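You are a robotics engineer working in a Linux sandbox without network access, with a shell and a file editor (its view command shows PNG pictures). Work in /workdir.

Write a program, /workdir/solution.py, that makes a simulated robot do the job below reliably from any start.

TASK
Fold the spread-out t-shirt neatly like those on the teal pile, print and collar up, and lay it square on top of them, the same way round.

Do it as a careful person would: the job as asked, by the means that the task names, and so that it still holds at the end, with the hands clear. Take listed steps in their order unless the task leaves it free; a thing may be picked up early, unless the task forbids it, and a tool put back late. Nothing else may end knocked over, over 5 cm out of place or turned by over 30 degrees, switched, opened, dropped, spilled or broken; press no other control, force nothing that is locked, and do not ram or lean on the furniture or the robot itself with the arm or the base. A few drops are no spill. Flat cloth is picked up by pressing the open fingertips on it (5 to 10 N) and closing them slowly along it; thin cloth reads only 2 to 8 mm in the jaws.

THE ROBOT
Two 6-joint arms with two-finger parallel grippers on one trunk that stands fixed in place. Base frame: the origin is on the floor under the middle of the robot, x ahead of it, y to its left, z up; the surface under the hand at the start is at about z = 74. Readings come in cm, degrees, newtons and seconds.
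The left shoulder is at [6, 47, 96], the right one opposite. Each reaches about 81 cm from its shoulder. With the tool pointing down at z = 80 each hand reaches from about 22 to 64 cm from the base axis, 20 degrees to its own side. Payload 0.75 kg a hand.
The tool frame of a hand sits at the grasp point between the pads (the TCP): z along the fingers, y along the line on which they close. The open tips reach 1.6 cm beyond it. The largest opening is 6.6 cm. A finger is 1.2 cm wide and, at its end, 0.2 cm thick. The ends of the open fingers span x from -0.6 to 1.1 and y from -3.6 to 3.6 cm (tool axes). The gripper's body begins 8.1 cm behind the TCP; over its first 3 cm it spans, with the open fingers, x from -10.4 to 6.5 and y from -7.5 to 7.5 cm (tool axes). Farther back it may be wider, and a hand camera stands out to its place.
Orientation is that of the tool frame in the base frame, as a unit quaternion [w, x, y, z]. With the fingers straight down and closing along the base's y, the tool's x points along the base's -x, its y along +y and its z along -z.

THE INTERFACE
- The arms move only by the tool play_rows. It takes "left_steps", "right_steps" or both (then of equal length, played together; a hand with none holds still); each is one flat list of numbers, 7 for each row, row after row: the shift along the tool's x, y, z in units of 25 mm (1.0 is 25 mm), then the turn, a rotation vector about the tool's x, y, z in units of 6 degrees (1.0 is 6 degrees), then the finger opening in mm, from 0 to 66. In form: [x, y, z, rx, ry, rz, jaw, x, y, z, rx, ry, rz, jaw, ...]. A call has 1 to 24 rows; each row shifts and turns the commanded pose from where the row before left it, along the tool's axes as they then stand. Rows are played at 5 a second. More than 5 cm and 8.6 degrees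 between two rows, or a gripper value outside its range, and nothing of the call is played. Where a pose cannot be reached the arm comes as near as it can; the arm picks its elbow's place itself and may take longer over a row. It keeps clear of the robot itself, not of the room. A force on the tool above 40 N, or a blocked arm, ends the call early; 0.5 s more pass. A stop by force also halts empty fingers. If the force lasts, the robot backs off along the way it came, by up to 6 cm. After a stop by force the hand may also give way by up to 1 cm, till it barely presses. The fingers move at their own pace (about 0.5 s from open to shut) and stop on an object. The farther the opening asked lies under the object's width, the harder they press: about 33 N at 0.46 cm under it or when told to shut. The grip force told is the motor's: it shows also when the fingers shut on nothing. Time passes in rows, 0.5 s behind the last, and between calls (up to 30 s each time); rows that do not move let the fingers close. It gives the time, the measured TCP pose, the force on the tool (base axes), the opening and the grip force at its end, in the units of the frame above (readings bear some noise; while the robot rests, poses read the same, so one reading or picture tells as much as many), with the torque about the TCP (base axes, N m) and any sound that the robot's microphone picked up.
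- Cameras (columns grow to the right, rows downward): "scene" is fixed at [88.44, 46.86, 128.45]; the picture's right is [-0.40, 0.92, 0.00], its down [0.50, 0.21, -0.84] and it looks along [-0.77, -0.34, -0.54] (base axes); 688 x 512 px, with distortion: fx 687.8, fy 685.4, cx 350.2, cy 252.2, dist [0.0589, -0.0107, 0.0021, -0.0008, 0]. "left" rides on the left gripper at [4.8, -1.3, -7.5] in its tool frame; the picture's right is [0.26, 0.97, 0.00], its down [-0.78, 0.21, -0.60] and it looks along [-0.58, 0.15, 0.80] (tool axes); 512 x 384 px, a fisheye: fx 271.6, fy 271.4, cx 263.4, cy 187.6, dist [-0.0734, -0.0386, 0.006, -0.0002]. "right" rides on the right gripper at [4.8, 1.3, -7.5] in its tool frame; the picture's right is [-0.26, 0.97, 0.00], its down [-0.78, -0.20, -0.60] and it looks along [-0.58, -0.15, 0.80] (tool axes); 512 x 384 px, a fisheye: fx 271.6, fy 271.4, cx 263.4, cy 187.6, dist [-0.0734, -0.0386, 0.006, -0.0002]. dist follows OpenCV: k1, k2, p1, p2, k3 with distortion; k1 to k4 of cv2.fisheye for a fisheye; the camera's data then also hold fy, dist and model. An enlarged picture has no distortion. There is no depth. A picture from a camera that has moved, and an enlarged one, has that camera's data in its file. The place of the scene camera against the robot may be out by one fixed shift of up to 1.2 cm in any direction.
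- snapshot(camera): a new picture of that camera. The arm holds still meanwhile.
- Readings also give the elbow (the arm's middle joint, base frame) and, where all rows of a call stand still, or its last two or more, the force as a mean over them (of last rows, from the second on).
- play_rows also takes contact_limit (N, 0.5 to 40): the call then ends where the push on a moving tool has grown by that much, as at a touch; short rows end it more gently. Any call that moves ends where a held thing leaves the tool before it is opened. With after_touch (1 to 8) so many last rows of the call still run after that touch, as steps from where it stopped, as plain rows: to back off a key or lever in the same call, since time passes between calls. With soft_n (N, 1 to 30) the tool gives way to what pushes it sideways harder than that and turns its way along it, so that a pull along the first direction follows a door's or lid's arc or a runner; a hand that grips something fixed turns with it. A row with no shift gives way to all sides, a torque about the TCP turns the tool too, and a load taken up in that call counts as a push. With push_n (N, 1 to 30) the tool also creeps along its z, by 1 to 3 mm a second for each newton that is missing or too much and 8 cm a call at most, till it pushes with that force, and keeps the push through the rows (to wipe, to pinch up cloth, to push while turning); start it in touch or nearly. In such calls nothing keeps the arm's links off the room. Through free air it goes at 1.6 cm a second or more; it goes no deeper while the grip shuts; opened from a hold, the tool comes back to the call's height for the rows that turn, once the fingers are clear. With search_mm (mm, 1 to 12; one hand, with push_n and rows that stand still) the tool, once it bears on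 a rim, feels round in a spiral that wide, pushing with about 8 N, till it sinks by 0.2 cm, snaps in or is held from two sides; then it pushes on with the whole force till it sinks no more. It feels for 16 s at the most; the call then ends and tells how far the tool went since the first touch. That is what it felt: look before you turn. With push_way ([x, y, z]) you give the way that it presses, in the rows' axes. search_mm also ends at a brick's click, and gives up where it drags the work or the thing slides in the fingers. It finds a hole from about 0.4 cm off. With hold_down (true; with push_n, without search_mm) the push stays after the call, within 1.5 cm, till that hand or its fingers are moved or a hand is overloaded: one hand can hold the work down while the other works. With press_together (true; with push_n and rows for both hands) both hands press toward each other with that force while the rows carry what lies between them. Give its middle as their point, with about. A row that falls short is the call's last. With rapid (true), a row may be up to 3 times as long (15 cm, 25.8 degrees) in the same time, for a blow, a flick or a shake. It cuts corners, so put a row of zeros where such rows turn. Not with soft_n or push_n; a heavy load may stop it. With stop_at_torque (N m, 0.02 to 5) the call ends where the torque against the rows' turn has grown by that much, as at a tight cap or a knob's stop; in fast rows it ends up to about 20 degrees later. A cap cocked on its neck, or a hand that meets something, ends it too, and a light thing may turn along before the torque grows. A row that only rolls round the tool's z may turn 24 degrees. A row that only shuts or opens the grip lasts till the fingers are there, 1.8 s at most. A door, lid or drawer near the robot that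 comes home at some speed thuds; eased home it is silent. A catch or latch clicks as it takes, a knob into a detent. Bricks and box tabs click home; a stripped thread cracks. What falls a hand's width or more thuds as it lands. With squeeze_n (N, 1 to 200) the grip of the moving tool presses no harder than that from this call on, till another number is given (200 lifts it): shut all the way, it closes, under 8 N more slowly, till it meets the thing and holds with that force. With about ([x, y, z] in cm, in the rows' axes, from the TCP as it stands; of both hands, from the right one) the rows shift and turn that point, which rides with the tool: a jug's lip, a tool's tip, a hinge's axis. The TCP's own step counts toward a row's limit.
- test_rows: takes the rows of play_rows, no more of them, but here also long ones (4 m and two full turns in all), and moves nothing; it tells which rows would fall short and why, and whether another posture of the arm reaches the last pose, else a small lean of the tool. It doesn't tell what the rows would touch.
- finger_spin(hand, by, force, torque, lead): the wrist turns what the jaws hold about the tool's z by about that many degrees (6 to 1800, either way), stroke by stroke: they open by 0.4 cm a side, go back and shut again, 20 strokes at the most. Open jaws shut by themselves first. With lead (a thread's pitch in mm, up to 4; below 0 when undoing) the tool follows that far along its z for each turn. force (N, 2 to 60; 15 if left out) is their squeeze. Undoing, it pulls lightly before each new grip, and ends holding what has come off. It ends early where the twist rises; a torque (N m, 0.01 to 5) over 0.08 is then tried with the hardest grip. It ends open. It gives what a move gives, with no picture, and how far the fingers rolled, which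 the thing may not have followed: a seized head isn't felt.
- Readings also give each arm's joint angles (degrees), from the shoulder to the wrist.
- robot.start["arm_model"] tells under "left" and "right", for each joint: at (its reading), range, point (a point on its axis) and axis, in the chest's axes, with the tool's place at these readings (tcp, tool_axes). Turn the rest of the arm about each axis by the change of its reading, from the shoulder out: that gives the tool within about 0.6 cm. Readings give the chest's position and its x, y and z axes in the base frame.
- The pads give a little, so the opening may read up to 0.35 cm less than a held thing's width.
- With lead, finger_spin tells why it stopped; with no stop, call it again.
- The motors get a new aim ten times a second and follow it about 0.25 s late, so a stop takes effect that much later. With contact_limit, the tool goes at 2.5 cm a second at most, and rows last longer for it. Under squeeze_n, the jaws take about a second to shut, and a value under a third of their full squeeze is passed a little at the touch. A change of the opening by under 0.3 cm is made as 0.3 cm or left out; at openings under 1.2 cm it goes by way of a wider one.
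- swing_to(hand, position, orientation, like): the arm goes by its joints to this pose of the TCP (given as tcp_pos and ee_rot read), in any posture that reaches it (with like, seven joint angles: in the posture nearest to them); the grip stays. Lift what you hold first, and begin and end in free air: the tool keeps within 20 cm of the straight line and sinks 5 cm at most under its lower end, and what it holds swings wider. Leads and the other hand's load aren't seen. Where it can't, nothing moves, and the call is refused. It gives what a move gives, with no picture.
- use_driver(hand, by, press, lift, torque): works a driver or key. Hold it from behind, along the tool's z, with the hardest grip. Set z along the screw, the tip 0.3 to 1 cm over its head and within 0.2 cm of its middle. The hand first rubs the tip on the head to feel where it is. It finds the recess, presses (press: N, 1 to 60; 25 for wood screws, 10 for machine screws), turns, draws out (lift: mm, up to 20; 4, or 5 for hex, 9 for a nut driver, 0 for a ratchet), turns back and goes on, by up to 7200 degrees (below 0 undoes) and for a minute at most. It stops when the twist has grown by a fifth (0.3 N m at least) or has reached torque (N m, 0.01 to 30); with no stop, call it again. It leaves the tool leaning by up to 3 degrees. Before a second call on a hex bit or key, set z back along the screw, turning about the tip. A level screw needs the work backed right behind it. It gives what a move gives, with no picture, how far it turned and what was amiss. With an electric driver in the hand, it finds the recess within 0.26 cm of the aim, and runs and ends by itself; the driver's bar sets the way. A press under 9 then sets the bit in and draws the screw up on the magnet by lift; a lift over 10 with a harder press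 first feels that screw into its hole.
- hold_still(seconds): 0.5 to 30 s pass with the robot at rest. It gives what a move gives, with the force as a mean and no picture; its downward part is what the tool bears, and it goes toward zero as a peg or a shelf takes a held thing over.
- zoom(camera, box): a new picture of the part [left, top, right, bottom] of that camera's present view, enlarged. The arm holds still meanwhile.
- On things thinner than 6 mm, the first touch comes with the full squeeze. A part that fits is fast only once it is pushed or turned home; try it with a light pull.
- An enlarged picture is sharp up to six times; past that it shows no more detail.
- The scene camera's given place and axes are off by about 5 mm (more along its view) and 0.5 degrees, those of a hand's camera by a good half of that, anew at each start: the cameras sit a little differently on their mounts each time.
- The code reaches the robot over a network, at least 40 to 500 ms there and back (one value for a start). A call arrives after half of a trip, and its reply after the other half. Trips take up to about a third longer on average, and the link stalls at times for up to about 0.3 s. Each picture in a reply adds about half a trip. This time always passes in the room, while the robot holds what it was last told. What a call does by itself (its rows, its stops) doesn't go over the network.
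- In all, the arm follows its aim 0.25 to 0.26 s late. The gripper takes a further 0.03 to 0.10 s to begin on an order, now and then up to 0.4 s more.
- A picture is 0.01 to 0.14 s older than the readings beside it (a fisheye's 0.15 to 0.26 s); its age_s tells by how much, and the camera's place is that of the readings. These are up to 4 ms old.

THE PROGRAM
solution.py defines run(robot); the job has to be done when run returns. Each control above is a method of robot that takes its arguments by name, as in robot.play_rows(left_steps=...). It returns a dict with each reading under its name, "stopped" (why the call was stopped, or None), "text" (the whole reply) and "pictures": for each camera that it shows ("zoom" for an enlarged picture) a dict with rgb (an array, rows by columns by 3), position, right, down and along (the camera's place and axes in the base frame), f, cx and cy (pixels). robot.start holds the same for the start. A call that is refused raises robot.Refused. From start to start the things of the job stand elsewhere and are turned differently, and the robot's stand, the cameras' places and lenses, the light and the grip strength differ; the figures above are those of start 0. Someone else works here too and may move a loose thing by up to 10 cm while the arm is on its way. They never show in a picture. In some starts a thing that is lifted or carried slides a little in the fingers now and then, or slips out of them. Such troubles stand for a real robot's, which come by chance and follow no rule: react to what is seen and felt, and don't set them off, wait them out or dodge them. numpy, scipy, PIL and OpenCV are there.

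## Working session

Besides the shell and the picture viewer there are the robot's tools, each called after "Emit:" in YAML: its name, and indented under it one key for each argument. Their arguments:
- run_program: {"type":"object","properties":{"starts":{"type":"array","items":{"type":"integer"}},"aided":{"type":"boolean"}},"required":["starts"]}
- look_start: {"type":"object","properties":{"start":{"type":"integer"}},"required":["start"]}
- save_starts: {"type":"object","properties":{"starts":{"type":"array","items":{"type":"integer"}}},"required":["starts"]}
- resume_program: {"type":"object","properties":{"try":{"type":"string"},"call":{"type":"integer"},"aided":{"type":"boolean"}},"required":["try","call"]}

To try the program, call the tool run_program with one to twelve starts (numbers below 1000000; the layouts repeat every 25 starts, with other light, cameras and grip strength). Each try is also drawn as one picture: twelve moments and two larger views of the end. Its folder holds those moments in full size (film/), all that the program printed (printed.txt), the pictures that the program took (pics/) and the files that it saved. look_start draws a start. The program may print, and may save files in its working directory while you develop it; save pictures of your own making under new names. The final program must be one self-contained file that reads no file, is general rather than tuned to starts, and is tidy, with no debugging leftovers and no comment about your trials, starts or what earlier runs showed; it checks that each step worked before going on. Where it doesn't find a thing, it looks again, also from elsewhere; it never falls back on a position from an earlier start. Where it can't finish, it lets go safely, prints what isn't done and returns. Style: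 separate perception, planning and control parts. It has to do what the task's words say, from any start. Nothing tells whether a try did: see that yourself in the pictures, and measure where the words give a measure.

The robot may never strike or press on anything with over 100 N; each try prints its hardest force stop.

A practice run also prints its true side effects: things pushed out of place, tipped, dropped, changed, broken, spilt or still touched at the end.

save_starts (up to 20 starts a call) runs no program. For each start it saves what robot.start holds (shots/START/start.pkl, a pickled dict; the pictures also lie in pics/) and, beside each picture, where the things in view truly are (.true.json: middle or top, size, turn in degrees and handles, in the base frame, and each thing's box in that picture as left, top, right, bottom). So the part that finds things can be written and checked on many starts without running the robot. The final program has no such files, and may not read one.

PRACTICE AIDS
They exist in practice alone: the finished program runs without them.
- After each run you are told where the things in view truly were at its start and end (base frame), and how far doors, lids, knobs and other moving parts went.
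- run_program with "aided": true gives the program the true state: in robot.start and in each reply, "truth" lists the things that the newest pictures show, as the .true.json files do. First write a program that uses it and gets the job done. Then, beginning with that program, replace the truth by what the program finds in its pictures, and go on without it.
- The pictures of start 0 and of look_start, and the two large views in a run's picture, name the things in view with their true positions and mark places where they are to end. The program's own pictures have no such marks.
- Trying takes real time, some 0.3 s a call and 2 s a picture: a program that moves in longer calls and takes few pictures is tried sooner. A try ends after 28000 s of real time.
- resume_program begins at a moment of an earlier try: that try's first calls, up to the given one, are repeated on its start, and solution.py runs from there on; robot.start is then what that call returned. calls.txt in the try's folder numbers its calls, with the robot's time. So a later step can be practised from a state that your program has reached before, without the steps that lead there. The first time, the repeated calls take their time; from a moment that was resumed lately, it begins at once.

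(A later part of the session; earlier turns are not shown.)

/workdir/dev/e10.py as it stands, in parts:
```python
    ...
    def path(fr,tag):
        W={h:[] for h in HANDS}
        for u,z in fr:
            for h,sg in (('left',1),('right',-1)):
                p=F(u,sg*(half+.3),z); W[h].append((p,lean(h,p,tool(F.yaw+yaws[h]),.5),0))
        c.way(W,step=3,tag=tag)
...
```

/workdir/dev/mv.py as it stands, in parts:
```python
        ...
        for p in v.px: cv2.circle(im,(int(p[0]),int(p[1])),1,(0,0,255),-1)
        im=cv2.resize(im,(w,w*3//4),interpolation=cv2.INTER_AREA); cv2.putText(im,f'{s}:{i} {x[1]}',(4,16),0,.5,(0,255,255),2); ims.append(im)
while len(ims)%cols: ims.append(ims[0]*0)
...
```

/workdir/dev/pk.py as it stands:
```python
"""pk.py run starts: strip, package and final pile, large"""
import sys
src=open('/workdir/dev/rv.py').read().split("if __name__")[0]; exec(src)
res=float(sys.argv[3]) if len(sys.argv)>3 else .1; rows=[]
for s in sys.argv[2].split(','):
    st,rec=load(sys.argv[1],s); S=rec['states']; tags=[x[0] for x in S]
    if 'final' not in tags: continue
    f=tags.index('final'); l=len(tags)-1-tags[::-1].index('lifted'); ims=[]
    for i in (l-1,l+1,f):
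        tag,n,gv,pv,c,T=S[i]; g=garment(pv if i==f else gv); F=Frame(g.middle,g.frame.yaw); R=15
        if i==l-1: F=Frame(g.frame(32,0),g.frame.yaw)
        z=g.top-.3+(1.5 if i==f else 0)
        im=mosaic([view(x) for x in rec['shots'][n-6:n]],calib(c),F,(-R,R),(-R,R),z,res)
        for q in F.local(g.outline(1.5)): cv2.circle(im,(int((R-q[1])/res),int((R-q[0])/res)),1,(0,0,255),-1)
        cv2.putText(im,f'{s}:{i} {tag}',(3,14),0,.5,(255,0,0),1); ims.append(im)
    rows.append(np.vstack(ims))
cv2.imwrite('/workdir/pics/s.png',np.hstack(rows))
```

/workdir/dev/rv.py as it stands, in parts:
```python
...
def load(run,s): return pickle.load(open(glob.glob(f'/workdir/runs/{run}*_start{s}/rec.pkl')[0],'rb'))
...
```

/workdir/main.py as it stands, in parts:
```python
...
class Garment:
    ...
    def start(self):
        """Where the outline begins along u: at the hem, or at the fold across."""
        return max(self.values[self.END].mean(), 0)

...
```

View /workdir/pics/s.png

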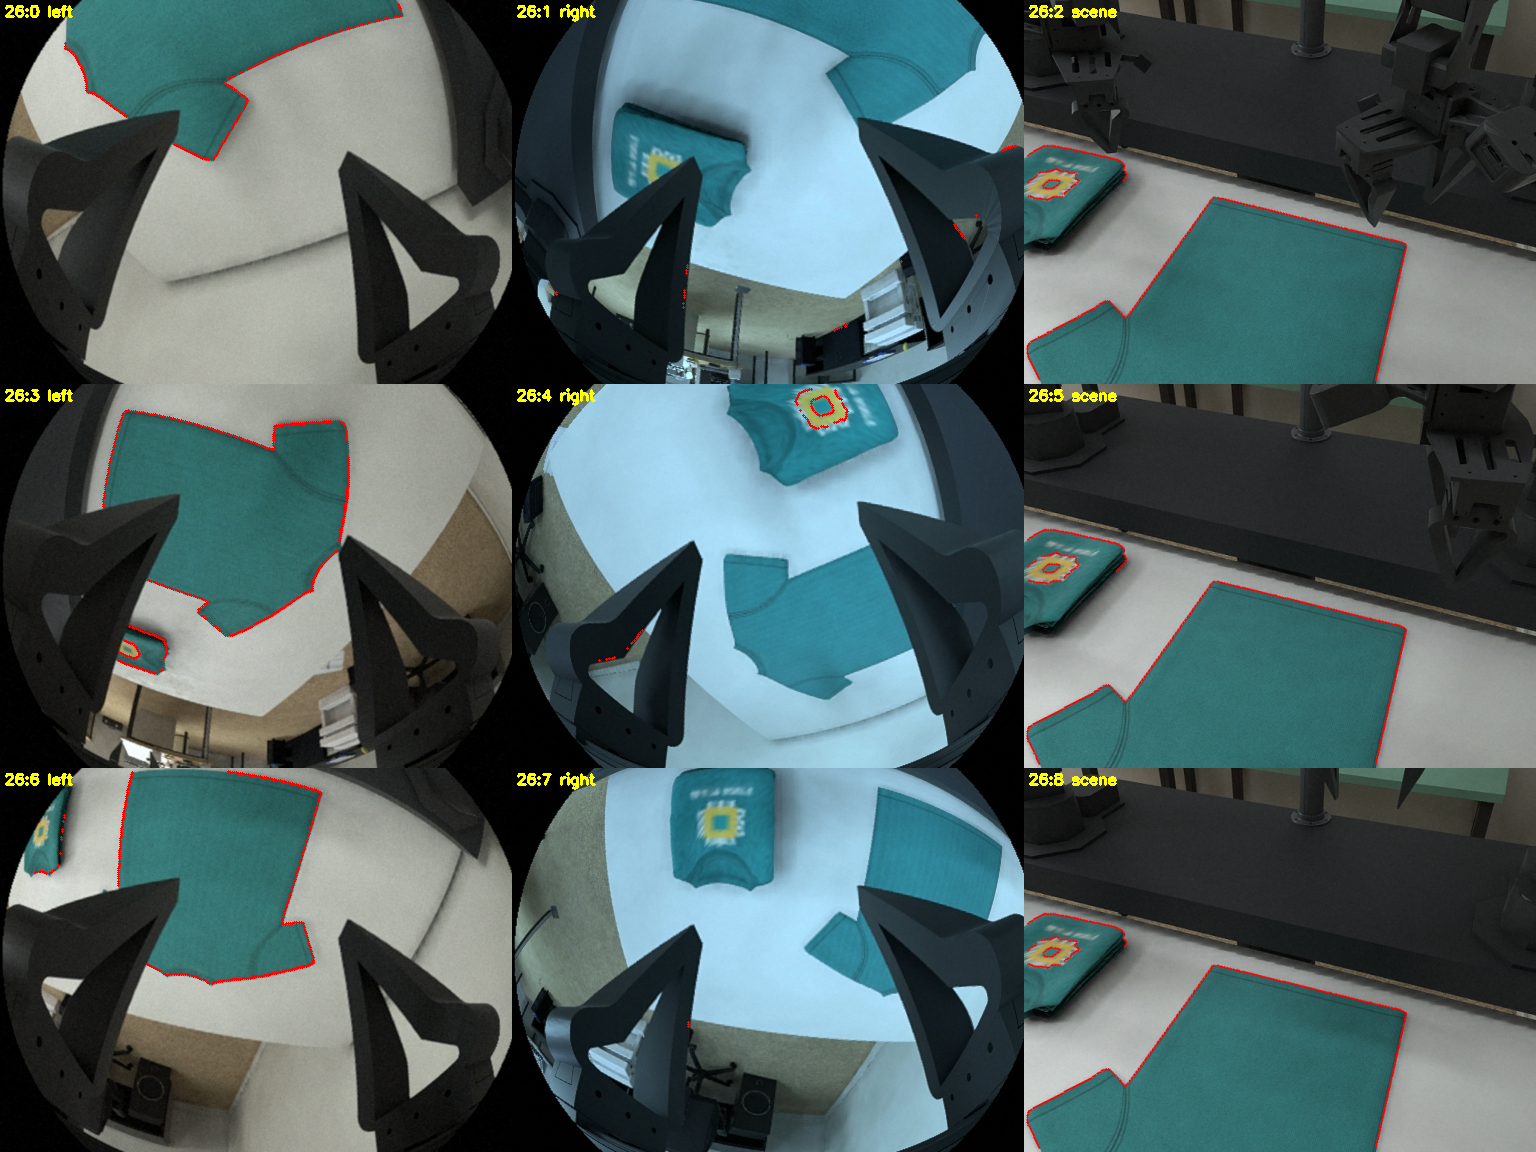

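Emit:
save_starts:
  starts: [1000,1001,1002,1003,1004,1005,1006,1007,1008,1009,1010,1011,1025,1026,1027,1028,1029,1030,1031,1032]

```text
shots/1000: start.pkl, pics/000_scene.true.json, pics/000_right.true.json, pics/000_left.true.json
shots/1001: start.pkl, pics/000_scene.true.json, pics/000_right.true.json, pics/000_left.true.json
shots/1002: start.pkl, pics/000_scene.true.json, pics/000_right.true.json, pics/000_left.true.json
shots/1003: start.pkl, pics/000_scene.true.json, pics/000_right.true.json, pics/000_left.true.json
shots/1004: start.pkl, pics/000_scene.true.json, pics/000_right.true.json, pics/000_left.true.json
shots/1005: start.pkl, pics/000_scene.true.json, pics/000_right.true.json, pics/000_left.true.json
shots/1006: start.pkl, pics/000_scene.true.json, pics/000_right.true.json, pics/000_left.true.json
shots/1007: start.pkl, pics/000_scene.true.json, pics/000_right.true.json, pics/000_left.true.json
shots/1008: start.pkl, pics/000_scene.true.json, pics/000_right.true.json, pics/000_left.true.json
shots/1009: start.pkl, pics/000_scene.true.json, pics/000_right.true.json, pics/000_left.true.json
shots/1010: start.pkl, pics/000_scene.true.json, pics/000_right.true.json, pics/000_left.true.json
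shots/1011: start.pkl, pics/000_scene.true.json, pics/000_right.true.json, pics/000_left.true.json
shots/1025: start.pkl, pics/000_scene.true.json, pics/000_right.true.json, pics/000_left.true.json
shots/1026: start.pkl, pics/000_scene.true.json, pics/000_right.true.json, pics/000_left.true.json
shots/1027: start.pkl, pics/000_scene.true.json, pics/000_right.true.json, pics/000_left.true.json
shots/1028: start.pkl, pics/000_scene.true.json, pics/000_right.true.json, pics/000_left.true.json
shots/1029: start.pkl, pics/000_scene.true.json, pics/000_right.true.json, pics/000_left.true.json
shots/1030: start.pkl, pics/000_scene.true.json, pics/000_right.true.json, pics/000_left.true.json
shots/1031: start.pkl, pics/000_scene.true.json, pics/000_right.true.json, pics/000_left.true.json
shots/1032: start.pkl, pics/000_scene.true.json, pics/000_right.true.json, pics/000_left.true.json
```

```bash
cd /workdir; cat > dev/wb.py <<'E'
import sys,glob,pickle,cv2,numpy as np
np.set_printoptions(precision=2,suppress=True,linewidth=200)
def white(rgb):
    px=cv2.GaussianBlur(rgb.astype(np.float32),(0,0),.8)[::4,::4].reshape(-1,3); b=px[:,0]+0*px[:,1]
    lo,hi=np.percentile(b,[90,98]); return np.median(px[(b>=lo)&(b<=hi)],0)
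for f in sorted(glob.glob('runs/02[01]_start*/rec.pkl')):
    st,rec=pickle.load(open(f,'rb')); o=f[5:16]
    for cam in ('left','right','scene'):
        W=np.array([white(cv2.imdecode(x[2]['rgb'],1)) for x in rec['shots'] if x[1]==cam]); r=W[:,0]/W[:,1]; b=W[:,2]/W[:,1]
        o+=f" | {cam[0]} g {W[:,1].min():.0f}-{np.median(W[:,1]):.0f}-{W[:,1].max():.0f} r {r.min():.2f}-{np.median(r):.2f}-{r.max():.2f} b {b.min():.2f}-{b.max():.2f}"
    print(o)
E
python3 dev/wb.py
```

```text
020_start0/ | l g 161-182-203 r 1.03-1.03-1.03 b 0.93-0.95 | r g 185-221-242 r 1.02-1.03-1.04 b 0.91-0.92 | s g 196-216-232 r 1.03-1.04-1.04 b 0.90-0.91
020_start1/ | l g 172-196-233 r 1.00-1.01-1.01 b 0.92-0.94 | r g 191-209-230 r 1.03-1.03-1.05 b 0.91-0.93 | s g 158-178-189 r 1.04-1.04-1.04 b 0.92-0.93
020_start10 | l g 182-220-246 r 1.00-1.00-1.01 b 0.95-0.97 | r g 179-205-227 r 1.06-1.07-1.08 b 0.95-0.97 | s g 224-238-241 r 1.02-1.02-1.02 b 0.97-0.98
020_start11 | l g 164-192-208 r 1.07-1.08-1.09 b 0.89-0.91 | r g 198-239-255 r 1.00-1.05-1.08 b 0.89-0.95 | s g 194-202-204 r 1.10-1.10-1.10 b 0.90-0.90
020_start2/ | l g 174-199-225 r 1.03-1.04-1.04 b 0.87-0.89 | r g 195-224-247 r 0.99-1.01-1.02 b 0.88-0.89 | s g 187-213-225 r 1.05-1.05-1.06 b 0.88-0.89
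020_start3/ | l g 184-212-238 r 1.04-1.04-1.05 b 0.91-0.93 | r g 184-227-246 r 1.01-1.03-1.04 b 0.92-0.95 | s g 151-195-203 r 1.01-1.01-1.02 b 0.91-0.92
020_start4/ | l g 146-183-211 r 1.06-1.07-1.08 b 0.91-0.92 | r g 196-217-231 r 1.06-1.07-1.09 b 0.91-0.93 | s g 180-187-190 r 1.08-1.08-1.08 b 0.91-0.91
020_start5/ | l g 193-218-237 r 1.03-1.04-1.05 b 0.91-0.94 | r g 221-255-255 r 1.00-1.00-1.02 b 0.91-1.00 | s g 218-227-230 r 1.03-1.03-1.03 b 0.93-0.95
020_start6/ | l g 156-172-189 r 1.05-1.06-1.06 b 0.88-0.90 | r g 143-173-188 r 1.05-1.05-1.08 b 0.93-0.94 | s g 166-173-178 r 1.05-1.06-1.06 b 0.92-0.93
020_start7/ | l g 187-217-240 r 1.00-1.00-1.00 b 0.96-0.98 | r g 192-231-250 r 0.97-0.98-0.98 b 1.00-1.00 | s g 172-195-208 r 0.97-0.98-0.98 b 0.96-0.97
020_start8/ | l g 177-194-216 r 1.07-1.08-1.10 b 0.88-0.89 | r g 200-236-255 r 1.00-1.01-1.06 b 0.90-0.97 | s g 204-220-222 r 1.00-1.00-1.00 b 0.92-0.92
020_start9/ | l g 174-214-242 r 1.01-1.01-1.01 b 0.92-0.95 | r g 224-254-255 r 1.00-1.00-1.02 b 0.93-1.00 | s g 224-235-236 r 1.06-1.06-1.06 b 0.92-0.93
021_start25 | l g 178-192-204 r 1.05-1.05-1.05 b 0.89-0.90 | r g 166-203-225 r 1.03-1.03-1.04 b 0.91-0.92 | s g 179-194-198 r 1.11-1.12-1.12 b 0.88-0.89
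021_start26 | l g 159-183-203 r 0.98-0.98-0.99 b 0.94-0.97 | r g 203-216-234 r 0.77-0.77-0.77 b 1.09-1.12 | s g 163-176-195 r 0.97-0.97-0.98 b 0.98-0.99
021_start27 | l g 166-199-220 r 1.04-1.04-1.05 b 0.91-0.93 | r g 224-249-255 r 1.00-1.02-1.04 b 0.91-0.96 | s g 162-176-188 r 1.05-1.05-1.05 b 0.90-0.91
021_start28 | l g 170-190-212 r 1.00-1.00-1.00 b 0.89-0.90 | r g 226-241-254 r 1.00-1.05-1.06 b 0.87-0.92 | s g 149-176-189 r 1.05-1.05-1.05 b 0.87-0.88
021_start29 | l g 196-226-254 r 1.00-1.02-1.03 b 0.96-0.98 | r g 203-240-254 r 0.99-0.99-1.00 b 0.99-1.01 | s g 223-238-242 r 1.00-1.01-1.01 b 0.97-0.97
021_start30 | l g 195-222-245 r 1.03-1.03-1.04 b 0.94-0.96 | r g 220-245-255 r 1.00-1.04-1.07 b 0.94-0.99 | s g 174-219-235 r 0.97-0.97-0.98 b 0.99-1.00
021_start31 | l g 179-205-220 r 1.04-1.04-1.05 b 0.91-0.92 | r g 168-206-226 r 1.02-1.03-1.05 b 0.93-0.94 | s g 191-199-200 r 1.05-1.05-1.06 b 0.91-0.92
021_start32 | l g 197-219-252 r 1.01-1.09-1.10 b 0.87-0.90 | r g 205-227-253 r 1.01-1.05-1.08 b 0.93-0.96 | s g 197-230-244 r 1.02-1.03-1.03 b 0.93-0.94
021_start33 | l g 175-192-206 r 0.98-1.01-1.02 b 0.96-1.00 | r g 165-196-218 r 1.03-1.03-1.05 b 0.96-0.98 | s g 163-182-192 r 1.03-1.05-1.05 b 0.94-0.97
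021_start34 | l g 154-179-203 r 1.04-1.04-1.05 b 0.91-0.92 | r g 175-201-221 r 1.06-1.07-1.09 b 0.90-0.91 | s g 184-199-204 r 1.02-1.03-1.03 b 0.92-0.93
021_start35 | l g 155-201-214 r 1.05-1.05-1.06 b 0.91-0.92 | r g 190-221-235 r 1.00-1.00-1.01 b 0.93-0.95 | s g 151-175-188 r 1.05-1.06-1.06 b 0.93-0.93
021_start36 | l g 155-177-196 r 1.00-1.00-1.01 b 0.91-0.93 | r g 168-211-236 r 1.03-1.04-1.05 b 0.89-0.90 | s g 175-179-182 r 1.04-1.04-1.04 b 0.91-0.92
```

Emit:
save_starts:
  starts: [1050,1051,1052,1053,1054,1055,1056,1057,1058,1059,1060,1061,1075,1076,1077,1078,1079,1080,1081,1082]

```text
shots/1050: start.pkl, pics/000_scene.true.json, pics/000_right.true.json, pics/000_left.true.json
shots/1051: start.pkl, pics/000_scene.true.json, pics/000_right.true.json, pics/000_left.true.json
shots/1052: start.pkl, pics/000_scene.true.json, pics/000_right.true.json, pics/000_left.true.json
shots/1053: start.pkl, pics/000_scene.true.json, pics/000_right.true.json, pics/000_left.true.json
shots/1054: start.pkl, pics/000_scene.true.json, pics/000_right.true.json, pics/000_left.true.json
shots/1055: start.pkl, pics/000_scene.true.json, pics/000_right.true.json, pics/000_left.true.json
shots/1056: start.pkl, pics/000_scene.true.json, pics/000_right.true.json, pics/000_left.true.json
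shots/1057: start.pkl, pics/000_scene.true.json, pics/000_right.true.json, pics/000_left.true.json
shots/1058: start.pkl, pics/000_scene.true.json, pics/000_right.true.json, pics/000_left.true.json
shots/1059: start.pkl, pics/000_scene.true.json, pics/000_right.true.json, pics/000_left.true.json
shots/1060: start.pkl, pics/000_scene.true.json, pics/000_right.true.json, pics/000_left.true.json
shots/1061: start.pkl, pics/000_scene.true.json, pics/000_right.true.json, pics/000_left.true.json
shots/1075: start.pkl, pics/000_scene.true.json, pics/000_right.true.json, pics/000_left.true.json
shots/1076: start.pkl, pics/000_scene.true.json, pics/000_right.true.json, pics/000_left.true.json
shots/1077: start.pkl, pics/000_scene.true.json, pics/000_right.true.json, pics/000_left.true.json
shots/1078: start.pkl, pics/000_scene.true.json, pics/000_right.true.json, pics/000_left.true.json
shots/1079: start.pkl, pics/000_scene.true.json, pics/000_right.true.json, pics/000_left.true.json
shots/1080: start.pkl, pics/000_scene.true.json, pics/000_right.true.json, pics/000_left.true.json
shots/1081: start.pkl, pics/000_scene.true.json, pics/000_right.true.json, pics/000_left.true.json
shots/1082: start.pkl, pics/000_scene.true.json, pics/000_right.true.json, pics/000_left.true.json
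```

Emit:
save_starts:
  starts: [1100,1101,1102,1103,1104,1105,1106,1107,1108,1109,1110,1111,1125,1126,1127,1128,1129,1130,1131,1132]

```text
shots/1100: start.pkl, pics/000_scene.true.json, pics/000_right.true.json, pics/000_left.true.json
shots/1101: start.pkl, pics/000_scene.true.json, pics/000_right.true.json, pics/000_left.true.json
shots/1102: start.pkl, pics/000_scene.true.json, pics/000_right.true.json, pics/000_left.true.json
shots/1103: start.pkl, pics/000_scene.true.json, pics/000_right.true.json, pics/000_left.true.json
shots/1104: start.pkl, pics/000_scene.true.json, pics/000_right.true.json, pics/000_left.true.json
shots/1105: start.pkl, pics/000_scene.true.json, pics/000_right.true.json, pics/000_left.true.json
shots/1106: start.pkl, pics/000_scene.true.json, pics/000_right.true.json, pics/000_left.true.json
shots/1107: start.pkl, pics/000_scene.true.json, pics/000_right.true.json, pics/000_left.true.json
shots/1108: start.pkl, pics/000_scene.true.json, pics/000_right.true.json, pics/000_left.true.json
shots/1109: start.pkl, pics/000_scene.true.json, pics/000_right.true.json, pics/000_left.true.json
shots/1110: start.pkl, pics/000_scene.true.json, pics/000_right.true.json, pics/000_left.true.json
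shots/1111: start.pkl, pics/000_scene.true.json, pics/000_right.true.json, pics/000_left.true.json
shots/1125: start.pkl, pics/000_scene.true.json, pics/000_right.true.json, pics/000_left.true.json
shots/1126: start.pkl, pics/000_scene.true.json, pics/000_right.true.json, pics/000_left.true.json
shots/1127: start.pkl, pics/000_scene.true.json, pics/000_right.true.json, pics/000_left.true.json
shots/1128: start.pkl, pics/000_scene.true.json, pics/000_right.true.json, pics/000_left.true.json
shots/1129: start.pkl, pics/000_scene.true.json, pics/000_right.true.json, pics/000_left.true.json
shots/1130: start.pkl, pics/000_scene.true.json, pics/000_right.true.json, pics/000_left.true.json
shots/1131: start.pkl, pics/000_scene.true.json, pics/000_right.true.json, pics/000_left.true.json
shots/1132: start.pkl, pics/000_scene.true.json, pics/000_right.true.json, pics/000_left.true.json
```

```bash
cd /workdir; cat > dev/wb2.py <<'E'
import sys,glob,pickle,cv2,numpy as np
def white(rgb):
    px=cv2.GaussianBlur(rgb.astype(np.float32),(0,0),.8)[::4,::4].reshape(-1,3); b=px[:,0]
    lo,hi=np.percentile(b,[90,98]); return np.median(px[(b>=lo)&(b<=hi)],0)
rows=[]
for f in sorted(glob.glob('shots/1???/start.pkl')):
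    st=pickle.load(open(f,'rb'))
    for cam in ('left','right','scene'):
        im=st['pictures'][cam]['rgb']; w=white(im); lap=np.abs(cv2.Laplacian(im[...,1].astype(np.float32),cv2.CV_32F)); 
        rows.append((f[6:10],cam,w[1],w[0]/w[1],w[2]/w[1],np.median(lap[im[...,0]>.8*w[0]])))
for k,n in ((2,'g'),(3,'r'),(4,'b'),(5,'noise')):
    s=sorted(rows,key=lambda r:r[k]); print(n,[(r[0],r[1][0],round(float(r[k]),2)) for r in s[:6]],'...',[(r[0],r[1][0],round(float(r[k]),2)) for r in s[-6:]])
E
python3 dev/wb2.py
```

```text
g [('1128', 's', 139.92), ('1075', 'l', 143.78), ('1106', 's', 153.43), ('1076', 'l', 156.14), ('1077', 'l', 157.92), ('1104', 'l', 158.38)] ... [('1103', 'r', 254.35), ('1100', 'r', 254.57), ('1054', 'r', 254.66), ('1032', 'r', 254.67), ('1053', 'r', 254.74), ('1101', 'r', 254.78)]
r [('1082', 'l', 0.97), ('1029', 'l', 0.97), ('1080', 'l', 0.97), ('1054', 'l', 0.97), ('1076', 's', 0.97), ('1029', 's', 0.98)] ... [('1108', 's', 1.09), ('1104', 's', 1.09), ('1008', 'l', 1.09), ('1027', 'l', 1.1), ('1106', 's', 1.13), ('1081', 'r', 1.14)]
b [('1106', 's', 0.85), ('1027', 'l', 0.86), ('1075', 's', 0.86), ('1108', 's', 0.86), ('1129', 's', 0.86), ('1129', 'l', 0.86)] ... [('1006', 's', 0.99), ('1051', 's', 1.0), ('1082', 'l', 1.0), ('1054', 'r', 1.0), ('1100', 'r', 1.0), ('1082', 's', 1.01)]
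noise [('1053', 'r', 1.0), ('1000', 'l', 2.0), ('1001', 's', 2.0), ('1002', 'r', 2.0), ('1002', 's', 2.0), ('1003', 'r', 2.0)] ... [('1103', 'l', 5.0), ('1106', 's', 5.0), ('1107', 's', 5.0), ('1127', 's', 5.0), ('1128', 'r', 5.0), ('1132', 'r', 5.0)]
```

```bash
cd /workdir; python3 dev/pk.py 021 25,27,30,31,34,36 0.1; cat dev/t10.py; python3 dev/t10.py 021 25,27,28,29,30,31,32,33,34,35,36
```

```text
import sys,re; sys.path.insert(0,'/workdir/dev')
from rv import *
np.set_printoptions(linewidth=220,suppress=True,precision=1)
def desc(F,T):
    C=F.local(np.array(T['corners'])); C=C[np.argsort(C[:,0])]; n=C[:2][np.argsort(-C[:2,1])]; f=C[2:][np.argsort(-C[2:,1])]
    return f"near u {n[:,0].mean():5.1f} v {n[:,1].mean():4.1f} w {n[0,1]-n[1,1]:4.1f} skew {yaw_of(n[0]-n[1])-90:4.1f} | far u {f[:,0].mean():4.1f} v {f[:,1].mean():4.1f} w {f[0,1]-f[1,1]:4.1f} | axis {yaw_of(f.mean(0)-n.mean(0)):4.1f} neck {F.local(T['neck'])}"
for s in sys.argv[2].split(','):
    st,rec=load(sys.argv[1],s); S=rec['states']; tags=[x[0] for x in S]
    if 'final' not in tags: continue
    f=tags.index('final'); l=len(tags)-1-tags[::-1].index('lifted')
    tag,n,gv,pv,c,T=S[l+1]; g=garment(gv); b,L,W=g.box()
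    print(f'{s:>2} table L {L:.1f} W {W:.1f} yaw {wrap(b.yaw):4.1f} endskew {np.degrees((gv[10]-gv[9])/20)+wrap(g.frame.yaw-b.yaw):4.1f}:',desc(b,T['shirt']))
    T=S[f][5]; P=T['pile1']; pb=garment(pv); F=Frame(P['centre'],P['yaw']+90)
    txt=open(glob.glob(f'/workdir/runs/{sys.argv[1]}*_start{s}/log.txt')[0]).read()
    H=[(np.array(m[0].split(),float),np.array(m[1].split(),float)) for m in re.findall(r'(?:press<pinch|lay_on_pile<run).*\n +l p=\[(.*?)\].*\n +r p=\[(.*?)\]',txt)]
    hy=[round(yaw_of(a-b_)-90,1) for a,b_ in H]
    print(f'   pile est {F.local(pb.middle)} yaw {wrap(pb.box()[0].yaw-F.yaw):3.1f}          :',desc(F,T['shirt']),'hands',hy[-6:])
25 table L 24.0 W 18.6 yaw -4.9 endskew -1.4: near u  -0.6 v -0.6 w 17.7 skew -1.3 | far u 22.8 v -0.8 w 17.5 | axis -0.5 neck [23.7 -0.3]
   pile est [ 0.3 -0.5] yaw 1.3          : near u -12.0 v -0.1 w 18.2 skew -1.6 | far u  9.1 v  0.0 w 19.6 | axis  0.4 neck [10.4  0.3] hands [np.float64(2.0), np.float64(1.6), np.float64(1.2), np.float64(0.0), np.float64(2.4), np.float64(1.1)]
27 table L 24.3 W 18.3 yaw -2.9 endskew -0.1: near u  -0.1 v -0.1 w 17.6 skew  1.3 | far u 23.2 v  0.1 w 17.4 | axis  0.5 neck [24.  -0.9]
   pile est [ 0.3 -1.2] yaw 1.3          : near u -12.3 v -0.9 w 17.5 skew -1.3 | far u 10.3 v -1.0 w 19.0 | axis -0.1 neck [11.2 -2. ] hands [np.float64(3.9), np.float64(0.8), np.float64(1.6), np.float64(1.6), np.float64(2.3), np.float64(1.9)]
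28 table L 23.0 W 17.3 yaw -5.9 endskew  0.5: near u  -0.1 v -0.3 w 17.5 skew  2.6 | far u 22.8 v -0.0 w 16.0 | axis  0.7 neck [23.3  0.6]
   pile est [ 0.2 -0.8] yaw 1.0          : near u -11.7 v -0.4 w 17.3 skew -1.0 | far u  9.7 v -0.5 w 19.2 | axis -0.1 neck [10.5 -0.2] hands [np.float64(2.4), np.float64(0.8), np.float64(0.4), np.float64(-0.4), np.float64(2.4), np.float64(-0.8)]
29 table L 23.3 W 17.4 yaw -0.4 endskew -0.4: near u   0.0 v  0.7 w 17.6 skew -3.5 | far u 23.1 v  2.1 w 13.9 | axis  3.5 neck [23.1 -0.2]
   pile est [ 0.2 -0.8] yaw 1.1          : near u -11.9 v -0.1 w 17.4 skew -3.0 | far u  9.0 v -0.2 w 17.8 | axis -0.2 neck [10.1 -1. ] hands [np.float64(2.8), np.float64(1.6), np.float64(1.2), np.float64(1.2), np.float64(1.1), np.float64(0.0)]
30 table L 22.7 W 15.9 yaw -5.4 endskew  2.2: near u  -0.7 v -1.0 w 14.9 skew  3.5 | far u 21.9 v -0.3 w 15.0 | axis  1.6 neck [21.7  1.3]
   pile est [ 2.5 -1.4] yaw 0.1          : near u  -9.5 v -1.2 w 15.0 skew  0.7 | far u 11.4 v -0.6 w 17.9 | axis  1.4 neck [12.  -0.2] hands [np.float64(1.2), np.float64(0.8), np.float64(0.0), np.float64(-0.8), np.float64(0.8), np.float64(-0.4)]
31 table L 23.7 W 19.0 yaw -2.1 endskew  1.1: near u  -0.7 v -0.6 w 18.4 skew -0.7 | far u 22.3 v -0.6 w 16.0 | axis  0.1 neck [23. -0.]
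   pile est [ 0.7 -0.7] yaw 1.4          : near u -12.6 v -1.3 w 18.2 skew  1.2 | far u  8.9 v  0.6 w 18.8 | axis  5.1 neck [10.1  0.1] hands [np.float64(3.6), np.float64(1.6), np.float64(0.8), np.float64(2.4), np.float64(1.2), np.float64(1.9)]
32 table L 23.4 W 17.6 yaw -4.1 endskew  1.7: near u   0.1 v -0.4 w 17.7 skew  3.1 | far u 23.1 v -0.1 w 15.9 | axis  1.0 neck [23.6 -0.4]
   pile est [ 0.2 -1. ] yaw 1.7          : near u -12.0 v -0.9 w 17.2 skew  1.0 | far u 10.0 v -0.5 w 18.3 | axis  1.0 neck [10.7 -0.9] hands [np.float64(2.7), np.float64(0.8), np.float64(2.0), np.float64(2.8), np.float64(2.4), np.float64(2.2)]
33 table L 23.6 W 17.7 yaw -1.0 endskew  0.3: near u  -0.4 v -0.2 w 17.5 skew  1.0 | far u 22.8 v -0.6 w 15.2 | axis -0.9 neck [23.2  0.1]
   pile est [ 0.4 -0.9] yaw 1.6          : near u -12.2 v -0.5 w 17.1 skew -4.0 | far u  9.4 v -1.0 w 17.3 | axis -1.3 neck [10.2 -0.6] hands [np.float64(1.6), np.float64(3.5), np.float64(2.4), np.float64(2.4), np.float64(2.4), np.float64(2.6)]
34 table L 24.0 W 19.5 yaw  4.9 endskew -4.8: near u   0.3 v  0.5 w 18.5 skew -6.7 | far u 22.8 v -1.1 w 17.1 | axis -4.2 neck [23.9 -1.5]
   pile est [ 0.  -1.1] yaw 0.8          : near u -11.5 v -0.2 w 18.2 skew -4.1 | far u  9.6 v -1.3 w 19.8 | axis -2.9 neck [11.1 -1.9] hands [np.float64(3.5), np.float64(0.4), np.float64(0.8), np.float64(0.4), np.float64(2.4), np.float64(2.6)]
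35 table L 24.3 W 18.3 yaw -10.4 endskew  0.6: near u  -0.2 v -0.8 w 17.8 skew  2.0 | far u 23.6 v -0.1 w 16.8 | axis  1.8 neck [24.1 -0.1]
   pile est [-0.  -0.6] yaw 0.9          : near u -12.2 v -0.2 w 17.3 skew -1.0 | far u  9.8 v  0.5 w 20.3 | axis  1.9 neck [10.9  0. ] hands [np.float64(1.2), np.float64(0.4), np.float64(0.8), np.float64(0.8), np.float64(2.4), np.float64(0.7)]
36 table L 22.5 W 17.8 yaw -19.1 endskew -0.8: near u  -0.9 v -0.8 w 17.5 skew  0.5 | far u 21.1 v -0.4 w 16.9 | axis  1.1 neck [21.3 -0.4]
   pile est [ 0.7 -0.7] yaw 0.6          : near u -11.7 v -0.5 w 17.2 skew -1.7 | far u  8.7 v -1.3 w 18.2 | axis -2.1 neck [ 9.3 -1. ] hands [np.float64(2.4), np.float64(0.8), np.float64(0.0), np.float64(-1.2), np.float64(2.4), np.float64(0.8)]
```

View /workdir/pics/s.png

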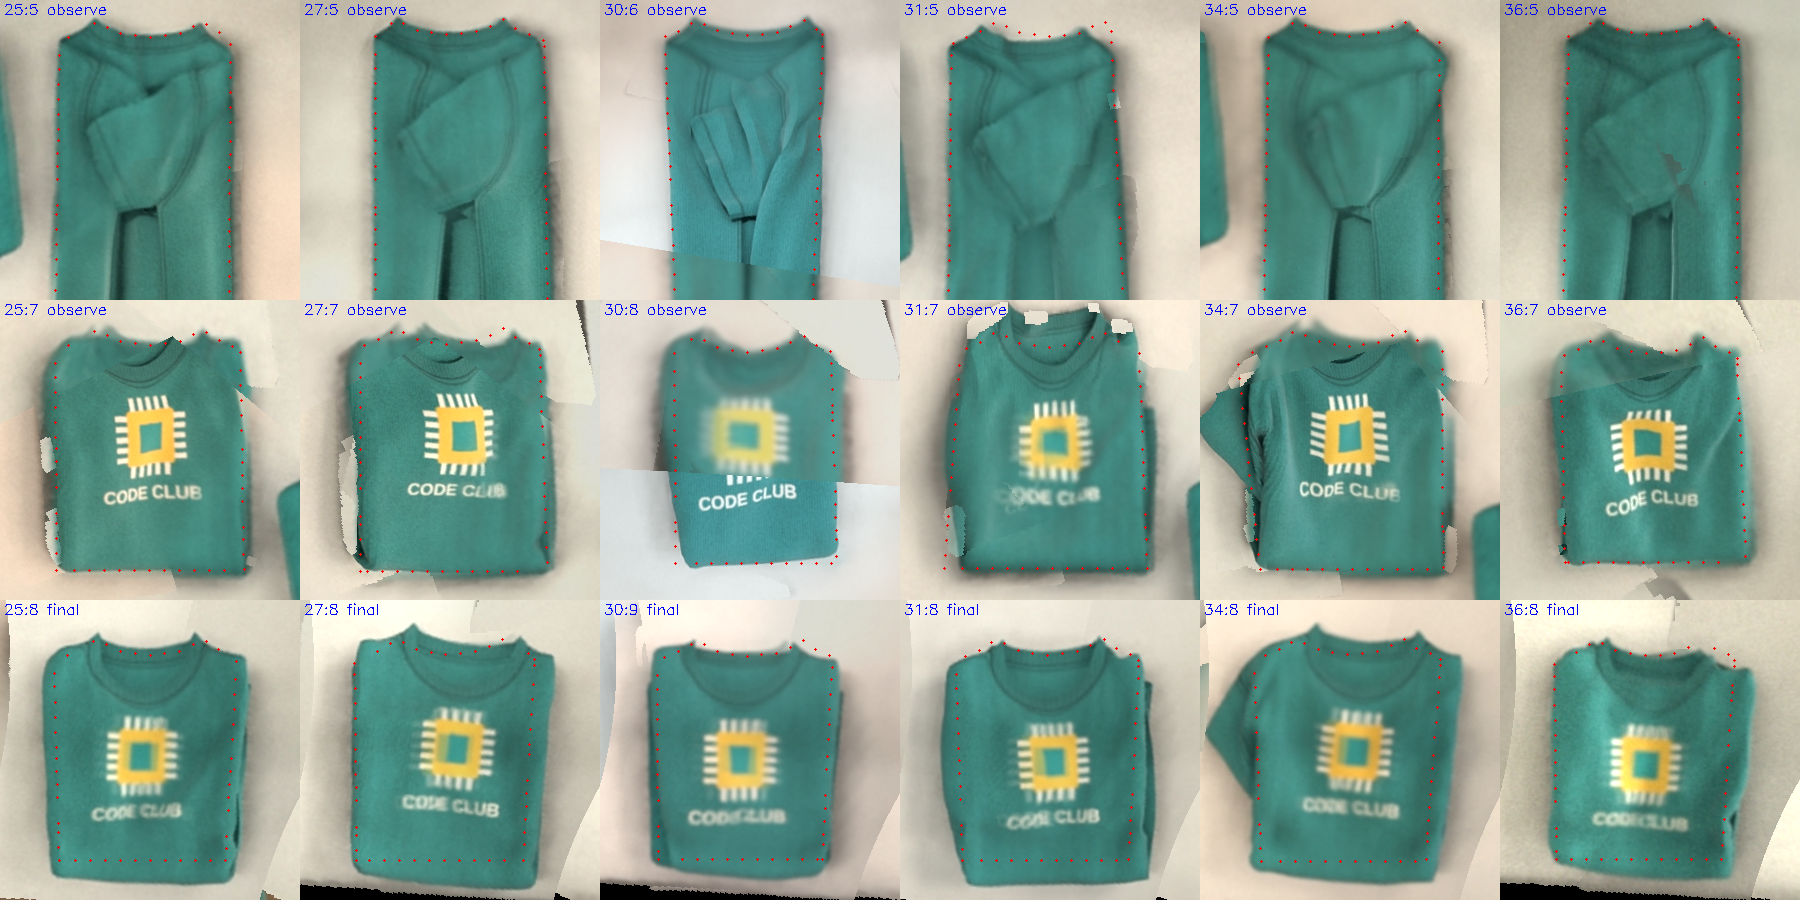

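```bash
cd /workdir; cat > dev/lf.py <<'E'
"""lf.py run starts cams width cols: pictures at the lifted state"""
import sys; sys.path.insert(0,'/workdir/dev')
from rv import *
w=int(sys.argv[4]); cols=int(sys.argv[5]); ims=[]
for s in sys.argv[2].split(','):
    st,rec=load(sys.argv[1],s); S=rec['states']; tags=[x[0] for x in S]
    if 'lifted' not in tags: continue
    l=len(tags)-1-tags[::-1].index('lifted'); n=S[l][1]
    for i in sys.argv[3].split(','):
        x=rec['shots'][n-3+int(i)]; im=cv2.resize(cv2.imdecode(x[2]['rgb'],1)[:,:,::-1],(w,w*3//4),interpolation=cv2.INTER_AREA); cv2.putText(im,f'{s}:{i} {x[1]}',(4,16),0,.5,(0,255,255),2); ims.append(im)
while len(ims)%cols: ims.append(ims[0]*0)
cv2.imwrite('/workdir/pics/s.png',np.vstack([np.hstack(ims[i:i+cols]) for i in range(0,len(ims),cols)]))
E
python3 dev/lf.py 021 25,27,28,29,30,31,32,33,34,35,36 2 448 4; grep -vE "^\s+[lr] p|travel" runs/021_start34/log.txt | cut -c1-230
```

```text
STATE survey shots=9 pose=[26.3 17.3  7.5] size=0.996 h=0.3 folds=[ 99.  99.  99.  99. -99. -99.] sup=1.00/1.00 miss=-0.8..0.5 pile=[ 38.2 -23.6] 2.2
   TRUE [[-0.3, -16.5], [-0.0, 16.7], [34.7, 25.1], [34.3, -25.4], [43.3, -0.2]] top 74.8
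   target 17.0 23.4 top 77.2 {'left': [-0.6, -0.8, -0.2, 0.3, 1.3, 0.9, 0.4, 0.0, 0.1, -0.1, 0.0, 0.0, -0.0, -0.1, 0.2, 0.1], 'right': [-1.2, -1.1, 0.7, 1.2, 1.3, 0.5, 2.4, 0.0, -0.2, -0.1, -0.3, -0.1, 0.1, 0.3, -0.2, 0.1], 'scene
   edge 0.3
   edge 0.0
[14 t=19.0 real=33] hover<approach<slide_to rows=3 
   agreement 0.99
[18 t=20.9 real=39] press<slide_to<fold_side rows=3 
[19 t=25.6 real=81] press<slide_to<fold_side rows=20 
STATE observe shots=18 pose=[39.5 -3.5 61.2] size=0.996 h=0.3 folds=[ 99.  99.  99.  99. -99. -99.] sup=1.00/1.00 miss=-1.0..0.4 pile=[ 38.2 -23.6] 1.8
   TRUE [[-0.2, -16.4], [0.2, 16.7], [34.5, 25.3], [34.3, -25.1], [43.2, 0.1]] top 74.7
   edge 0.1
   edge -0.4
[29 t=38.3 real=113] hover<approach<grasp rows=3 
   agreement 1.00
[33 t=40.2 real=126] press<pinch<grasp rows=3 
[34 t=43.7 real=192] press<pinch<grasp rows=14 
[35 t=44.6 real=225] pinch<grasp<fold_side rows=1 
[36 t=47.7 real=310] carry<fold_side<run rows=12 
[37 t=49.5 real=335] fold_side<run rows=6 
STATE observe shots=27 pose=[38.  -3.5 62.3] size=0.996 h=1.2 folds=[  8.5   8.5  99.   99.  -99.  -99. ] sup=1.00/1.00 miss=-2.1..0.4 pile=[ 38.2 -23.6] 1.7
   TRUE [[-0.3, -16.3], [0.6, 2.7], [34.3, -6.0], [34.5, -25.2], [42.8, 0.2]] top 76.4
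   edge 0.1
   edge 0.0
[47 t=63.7 real=365] hover<approach<slide_to rows=3 
   agreement 1.00
[51 t=65.6 real=373] press<slide_to<fold_side rows=3 
[52 t=70.0 real=434] press<slide_to<fold_side rows=19 
STATE observe shots=36 pose=[31.9 -5.7 85.3] size=0.996 h=1.2 folds=[  9.1   8.5  99.   99.  -99.  -99. ] sup=1.00/1.00 miss=-1.8..0.4 pile=[ 38.2 -23.6] 1.8
   TRUE [[-0.0, -16.4], [0.4, 3.3], [34.6, -6.0], [34.5, -25.2], [43.4, -0.0]] top 76.2
   edge 0.1
   edge -0.2
[62 t=83.1 real=467] hover<approach<grasp rows=3 
   agreement 1.00
[66 t=85.0 real=474] press<pinch<grasp rows=3 
[67 t=88.5 real=511] press<pinch<grasp rows=14 
[68 t=89.8 real=529] pinch<grasp<fold_side rows=1 
[69 t=92.9 real=562] carry<fold_side<run rows=12 
[70 t=94.7 real=582] fold_side<run rows=6 
STATE observe shots=45 pose=[33.7 -6.8 83.1] size=0.996 h=1.2 folds=[ 10.2   9.6   7.3   7.6 -99.  -99. ] sup=1.00/1.00 miss=-2.0..0.6 pile=[ 38.2 -23.6] 1.9
   TRUE [[0.5, -0.7], [0.6, 4.5], [34.2, -4.9], [35.2, 5.0], [43.3, 0.7]] top 76.8
[81 t=110.9 real=613] hover<approach<slide_to rows=3 
   agreement 1.00
[85 t=112.9 real=622] press<slide_to<fold_across rows=3 
[86 t=118.4 real=699] press<slide_to<fold_across rows=24 
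[87 t=120.2 real=744] press<slide_to<fold_across rows=6 
STATE observe shots=54 pose=[ 70.8  -0.7 180. ] size=0.996 h=1.2 folds=[  8.9   8.1   8.9   8.9 -99.  -99. ] sup=1.00/1.00 miss=-1.8..0.5 pile=[ 38.2 -23.6] 1.9
   TRUE [[1.1, -2.3], [1.2, 2.9], [34.8, -6.6], [35.6, 3.5], [43.8, -0.3]] top 76.7
[97 t=133.1 real=782] hover<approach<grasp rows=3 
   agreement 0.93
[101 t=135.1 real=790] press<pinch<grasp rows=3 
[102 t=138.5 real=839] press<pinch<grasp rows=14 
[103 t=139.4 real=859] pinch<grasp<fold_across rows=1 
[104 t=141.5 real=898] carry<fold_across<run rows=7 
   hem spine [40.8 -0.7] -1.8 hem x 57.1 TRUE [[56.8, 1.1], [56.8, -4.1]]
[108 t=146.1 real=954] carry<fold_across<run rows=15 
[109 t=148.2 real=978] fold_across<run rows=6 
STATE observe shots=66 pose=[20.1 -1.9  1.7] size=0.996 h=2.3 folds=[ 9.  11.6  9.3  9.2 21.2 20.7] sup=0.95/1.00 miss=-1.6..4.4 pile=[ 38.1 -23.6] 1.8
   PARCEL at [41.1 -1.5] yaw 4.9 L=24.0 W=19.5 out=4.3 print=60
   TRUE [[36.7, 2.0], [36.7, -3.4], [37.6, 3.3], [35.9, 12.8], [44.9, -0.3]] top 78.0
[119 t=162.8 real=1017] hover<approach<grasp rows=3 
   agreement 0.94
[123 t=164.6 real=1027] press<pinch<grasp rows=3 
[124 t=168.1 real=1076] press<pinch<grasp rows=14 
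[125 t=169.0 real=1090] pinch<grasp<lay_on_pile rows=1 
[126 t=171.2 real=1126] carry<lay_on_pile<run rows=8 
[127 t=172.9 real=1155] carry<lay_on_pile<run rows=5 
[128 t=175.0 real=1191] lay_on_pile<run rows=7 
[129 t=176.5 real=1222] lay_on_pile<run rows=4 
[130 t=177.7 real=1249] lay_on_pile<run rows=3 
[131 t=178.8 real=1268] lay_on_pile<run rows=2 
[132 t=180.4 real=1292] lay_on_pile<run rows=4 
[133 t=181.5 real=1305] lay_on_pile<run rows=2 
STATE final shots=75 pose=[20.1 -1.9  1.7] size=0.996 h=2.3 folds=[ 9.  11.6  9.3  9.2 21.2 20.7] sup=0.13/0.46 miss=-0.6..2.9 pile=[ 38.1 -23.6] 1.8
   PARCEL at [41.1 -1.5] yaw 4.9 L=24.0 W=19.5 out=2.7 print=0
   ONPILE centre [-2.1 -0.1] corners [[-12.2, -9.3, 80.1], [-10.8, 8.9, 80.3], [9.6, -11.2, 79.1], [9.7, 8.6, 78.6]] neck [11.1 -1.9] top 81.5 open 0.34 pile [38.1, -22.5, 77.1] -89.0
STATE end shots=75 pose=[20.1 -1.9  1.7] size=0.996 h=2.3 folds=[ 9.  11.6  9.3  9.2 21.2 20.7] sup=0.13/0.46 miss=-0.6..2.9 pile=[ 38.1 -23.6] 1.8
   PARCEL at [41.1 -1.5] yaw 4.9 L=24.0 W=19.5 out=2.7 print=0
   TRUE [[21.0, -21.1], [20.5, -26.3], [21.6, -19.8], [20.8, -10.5], [28.4, -23.1]] top 81.5
```

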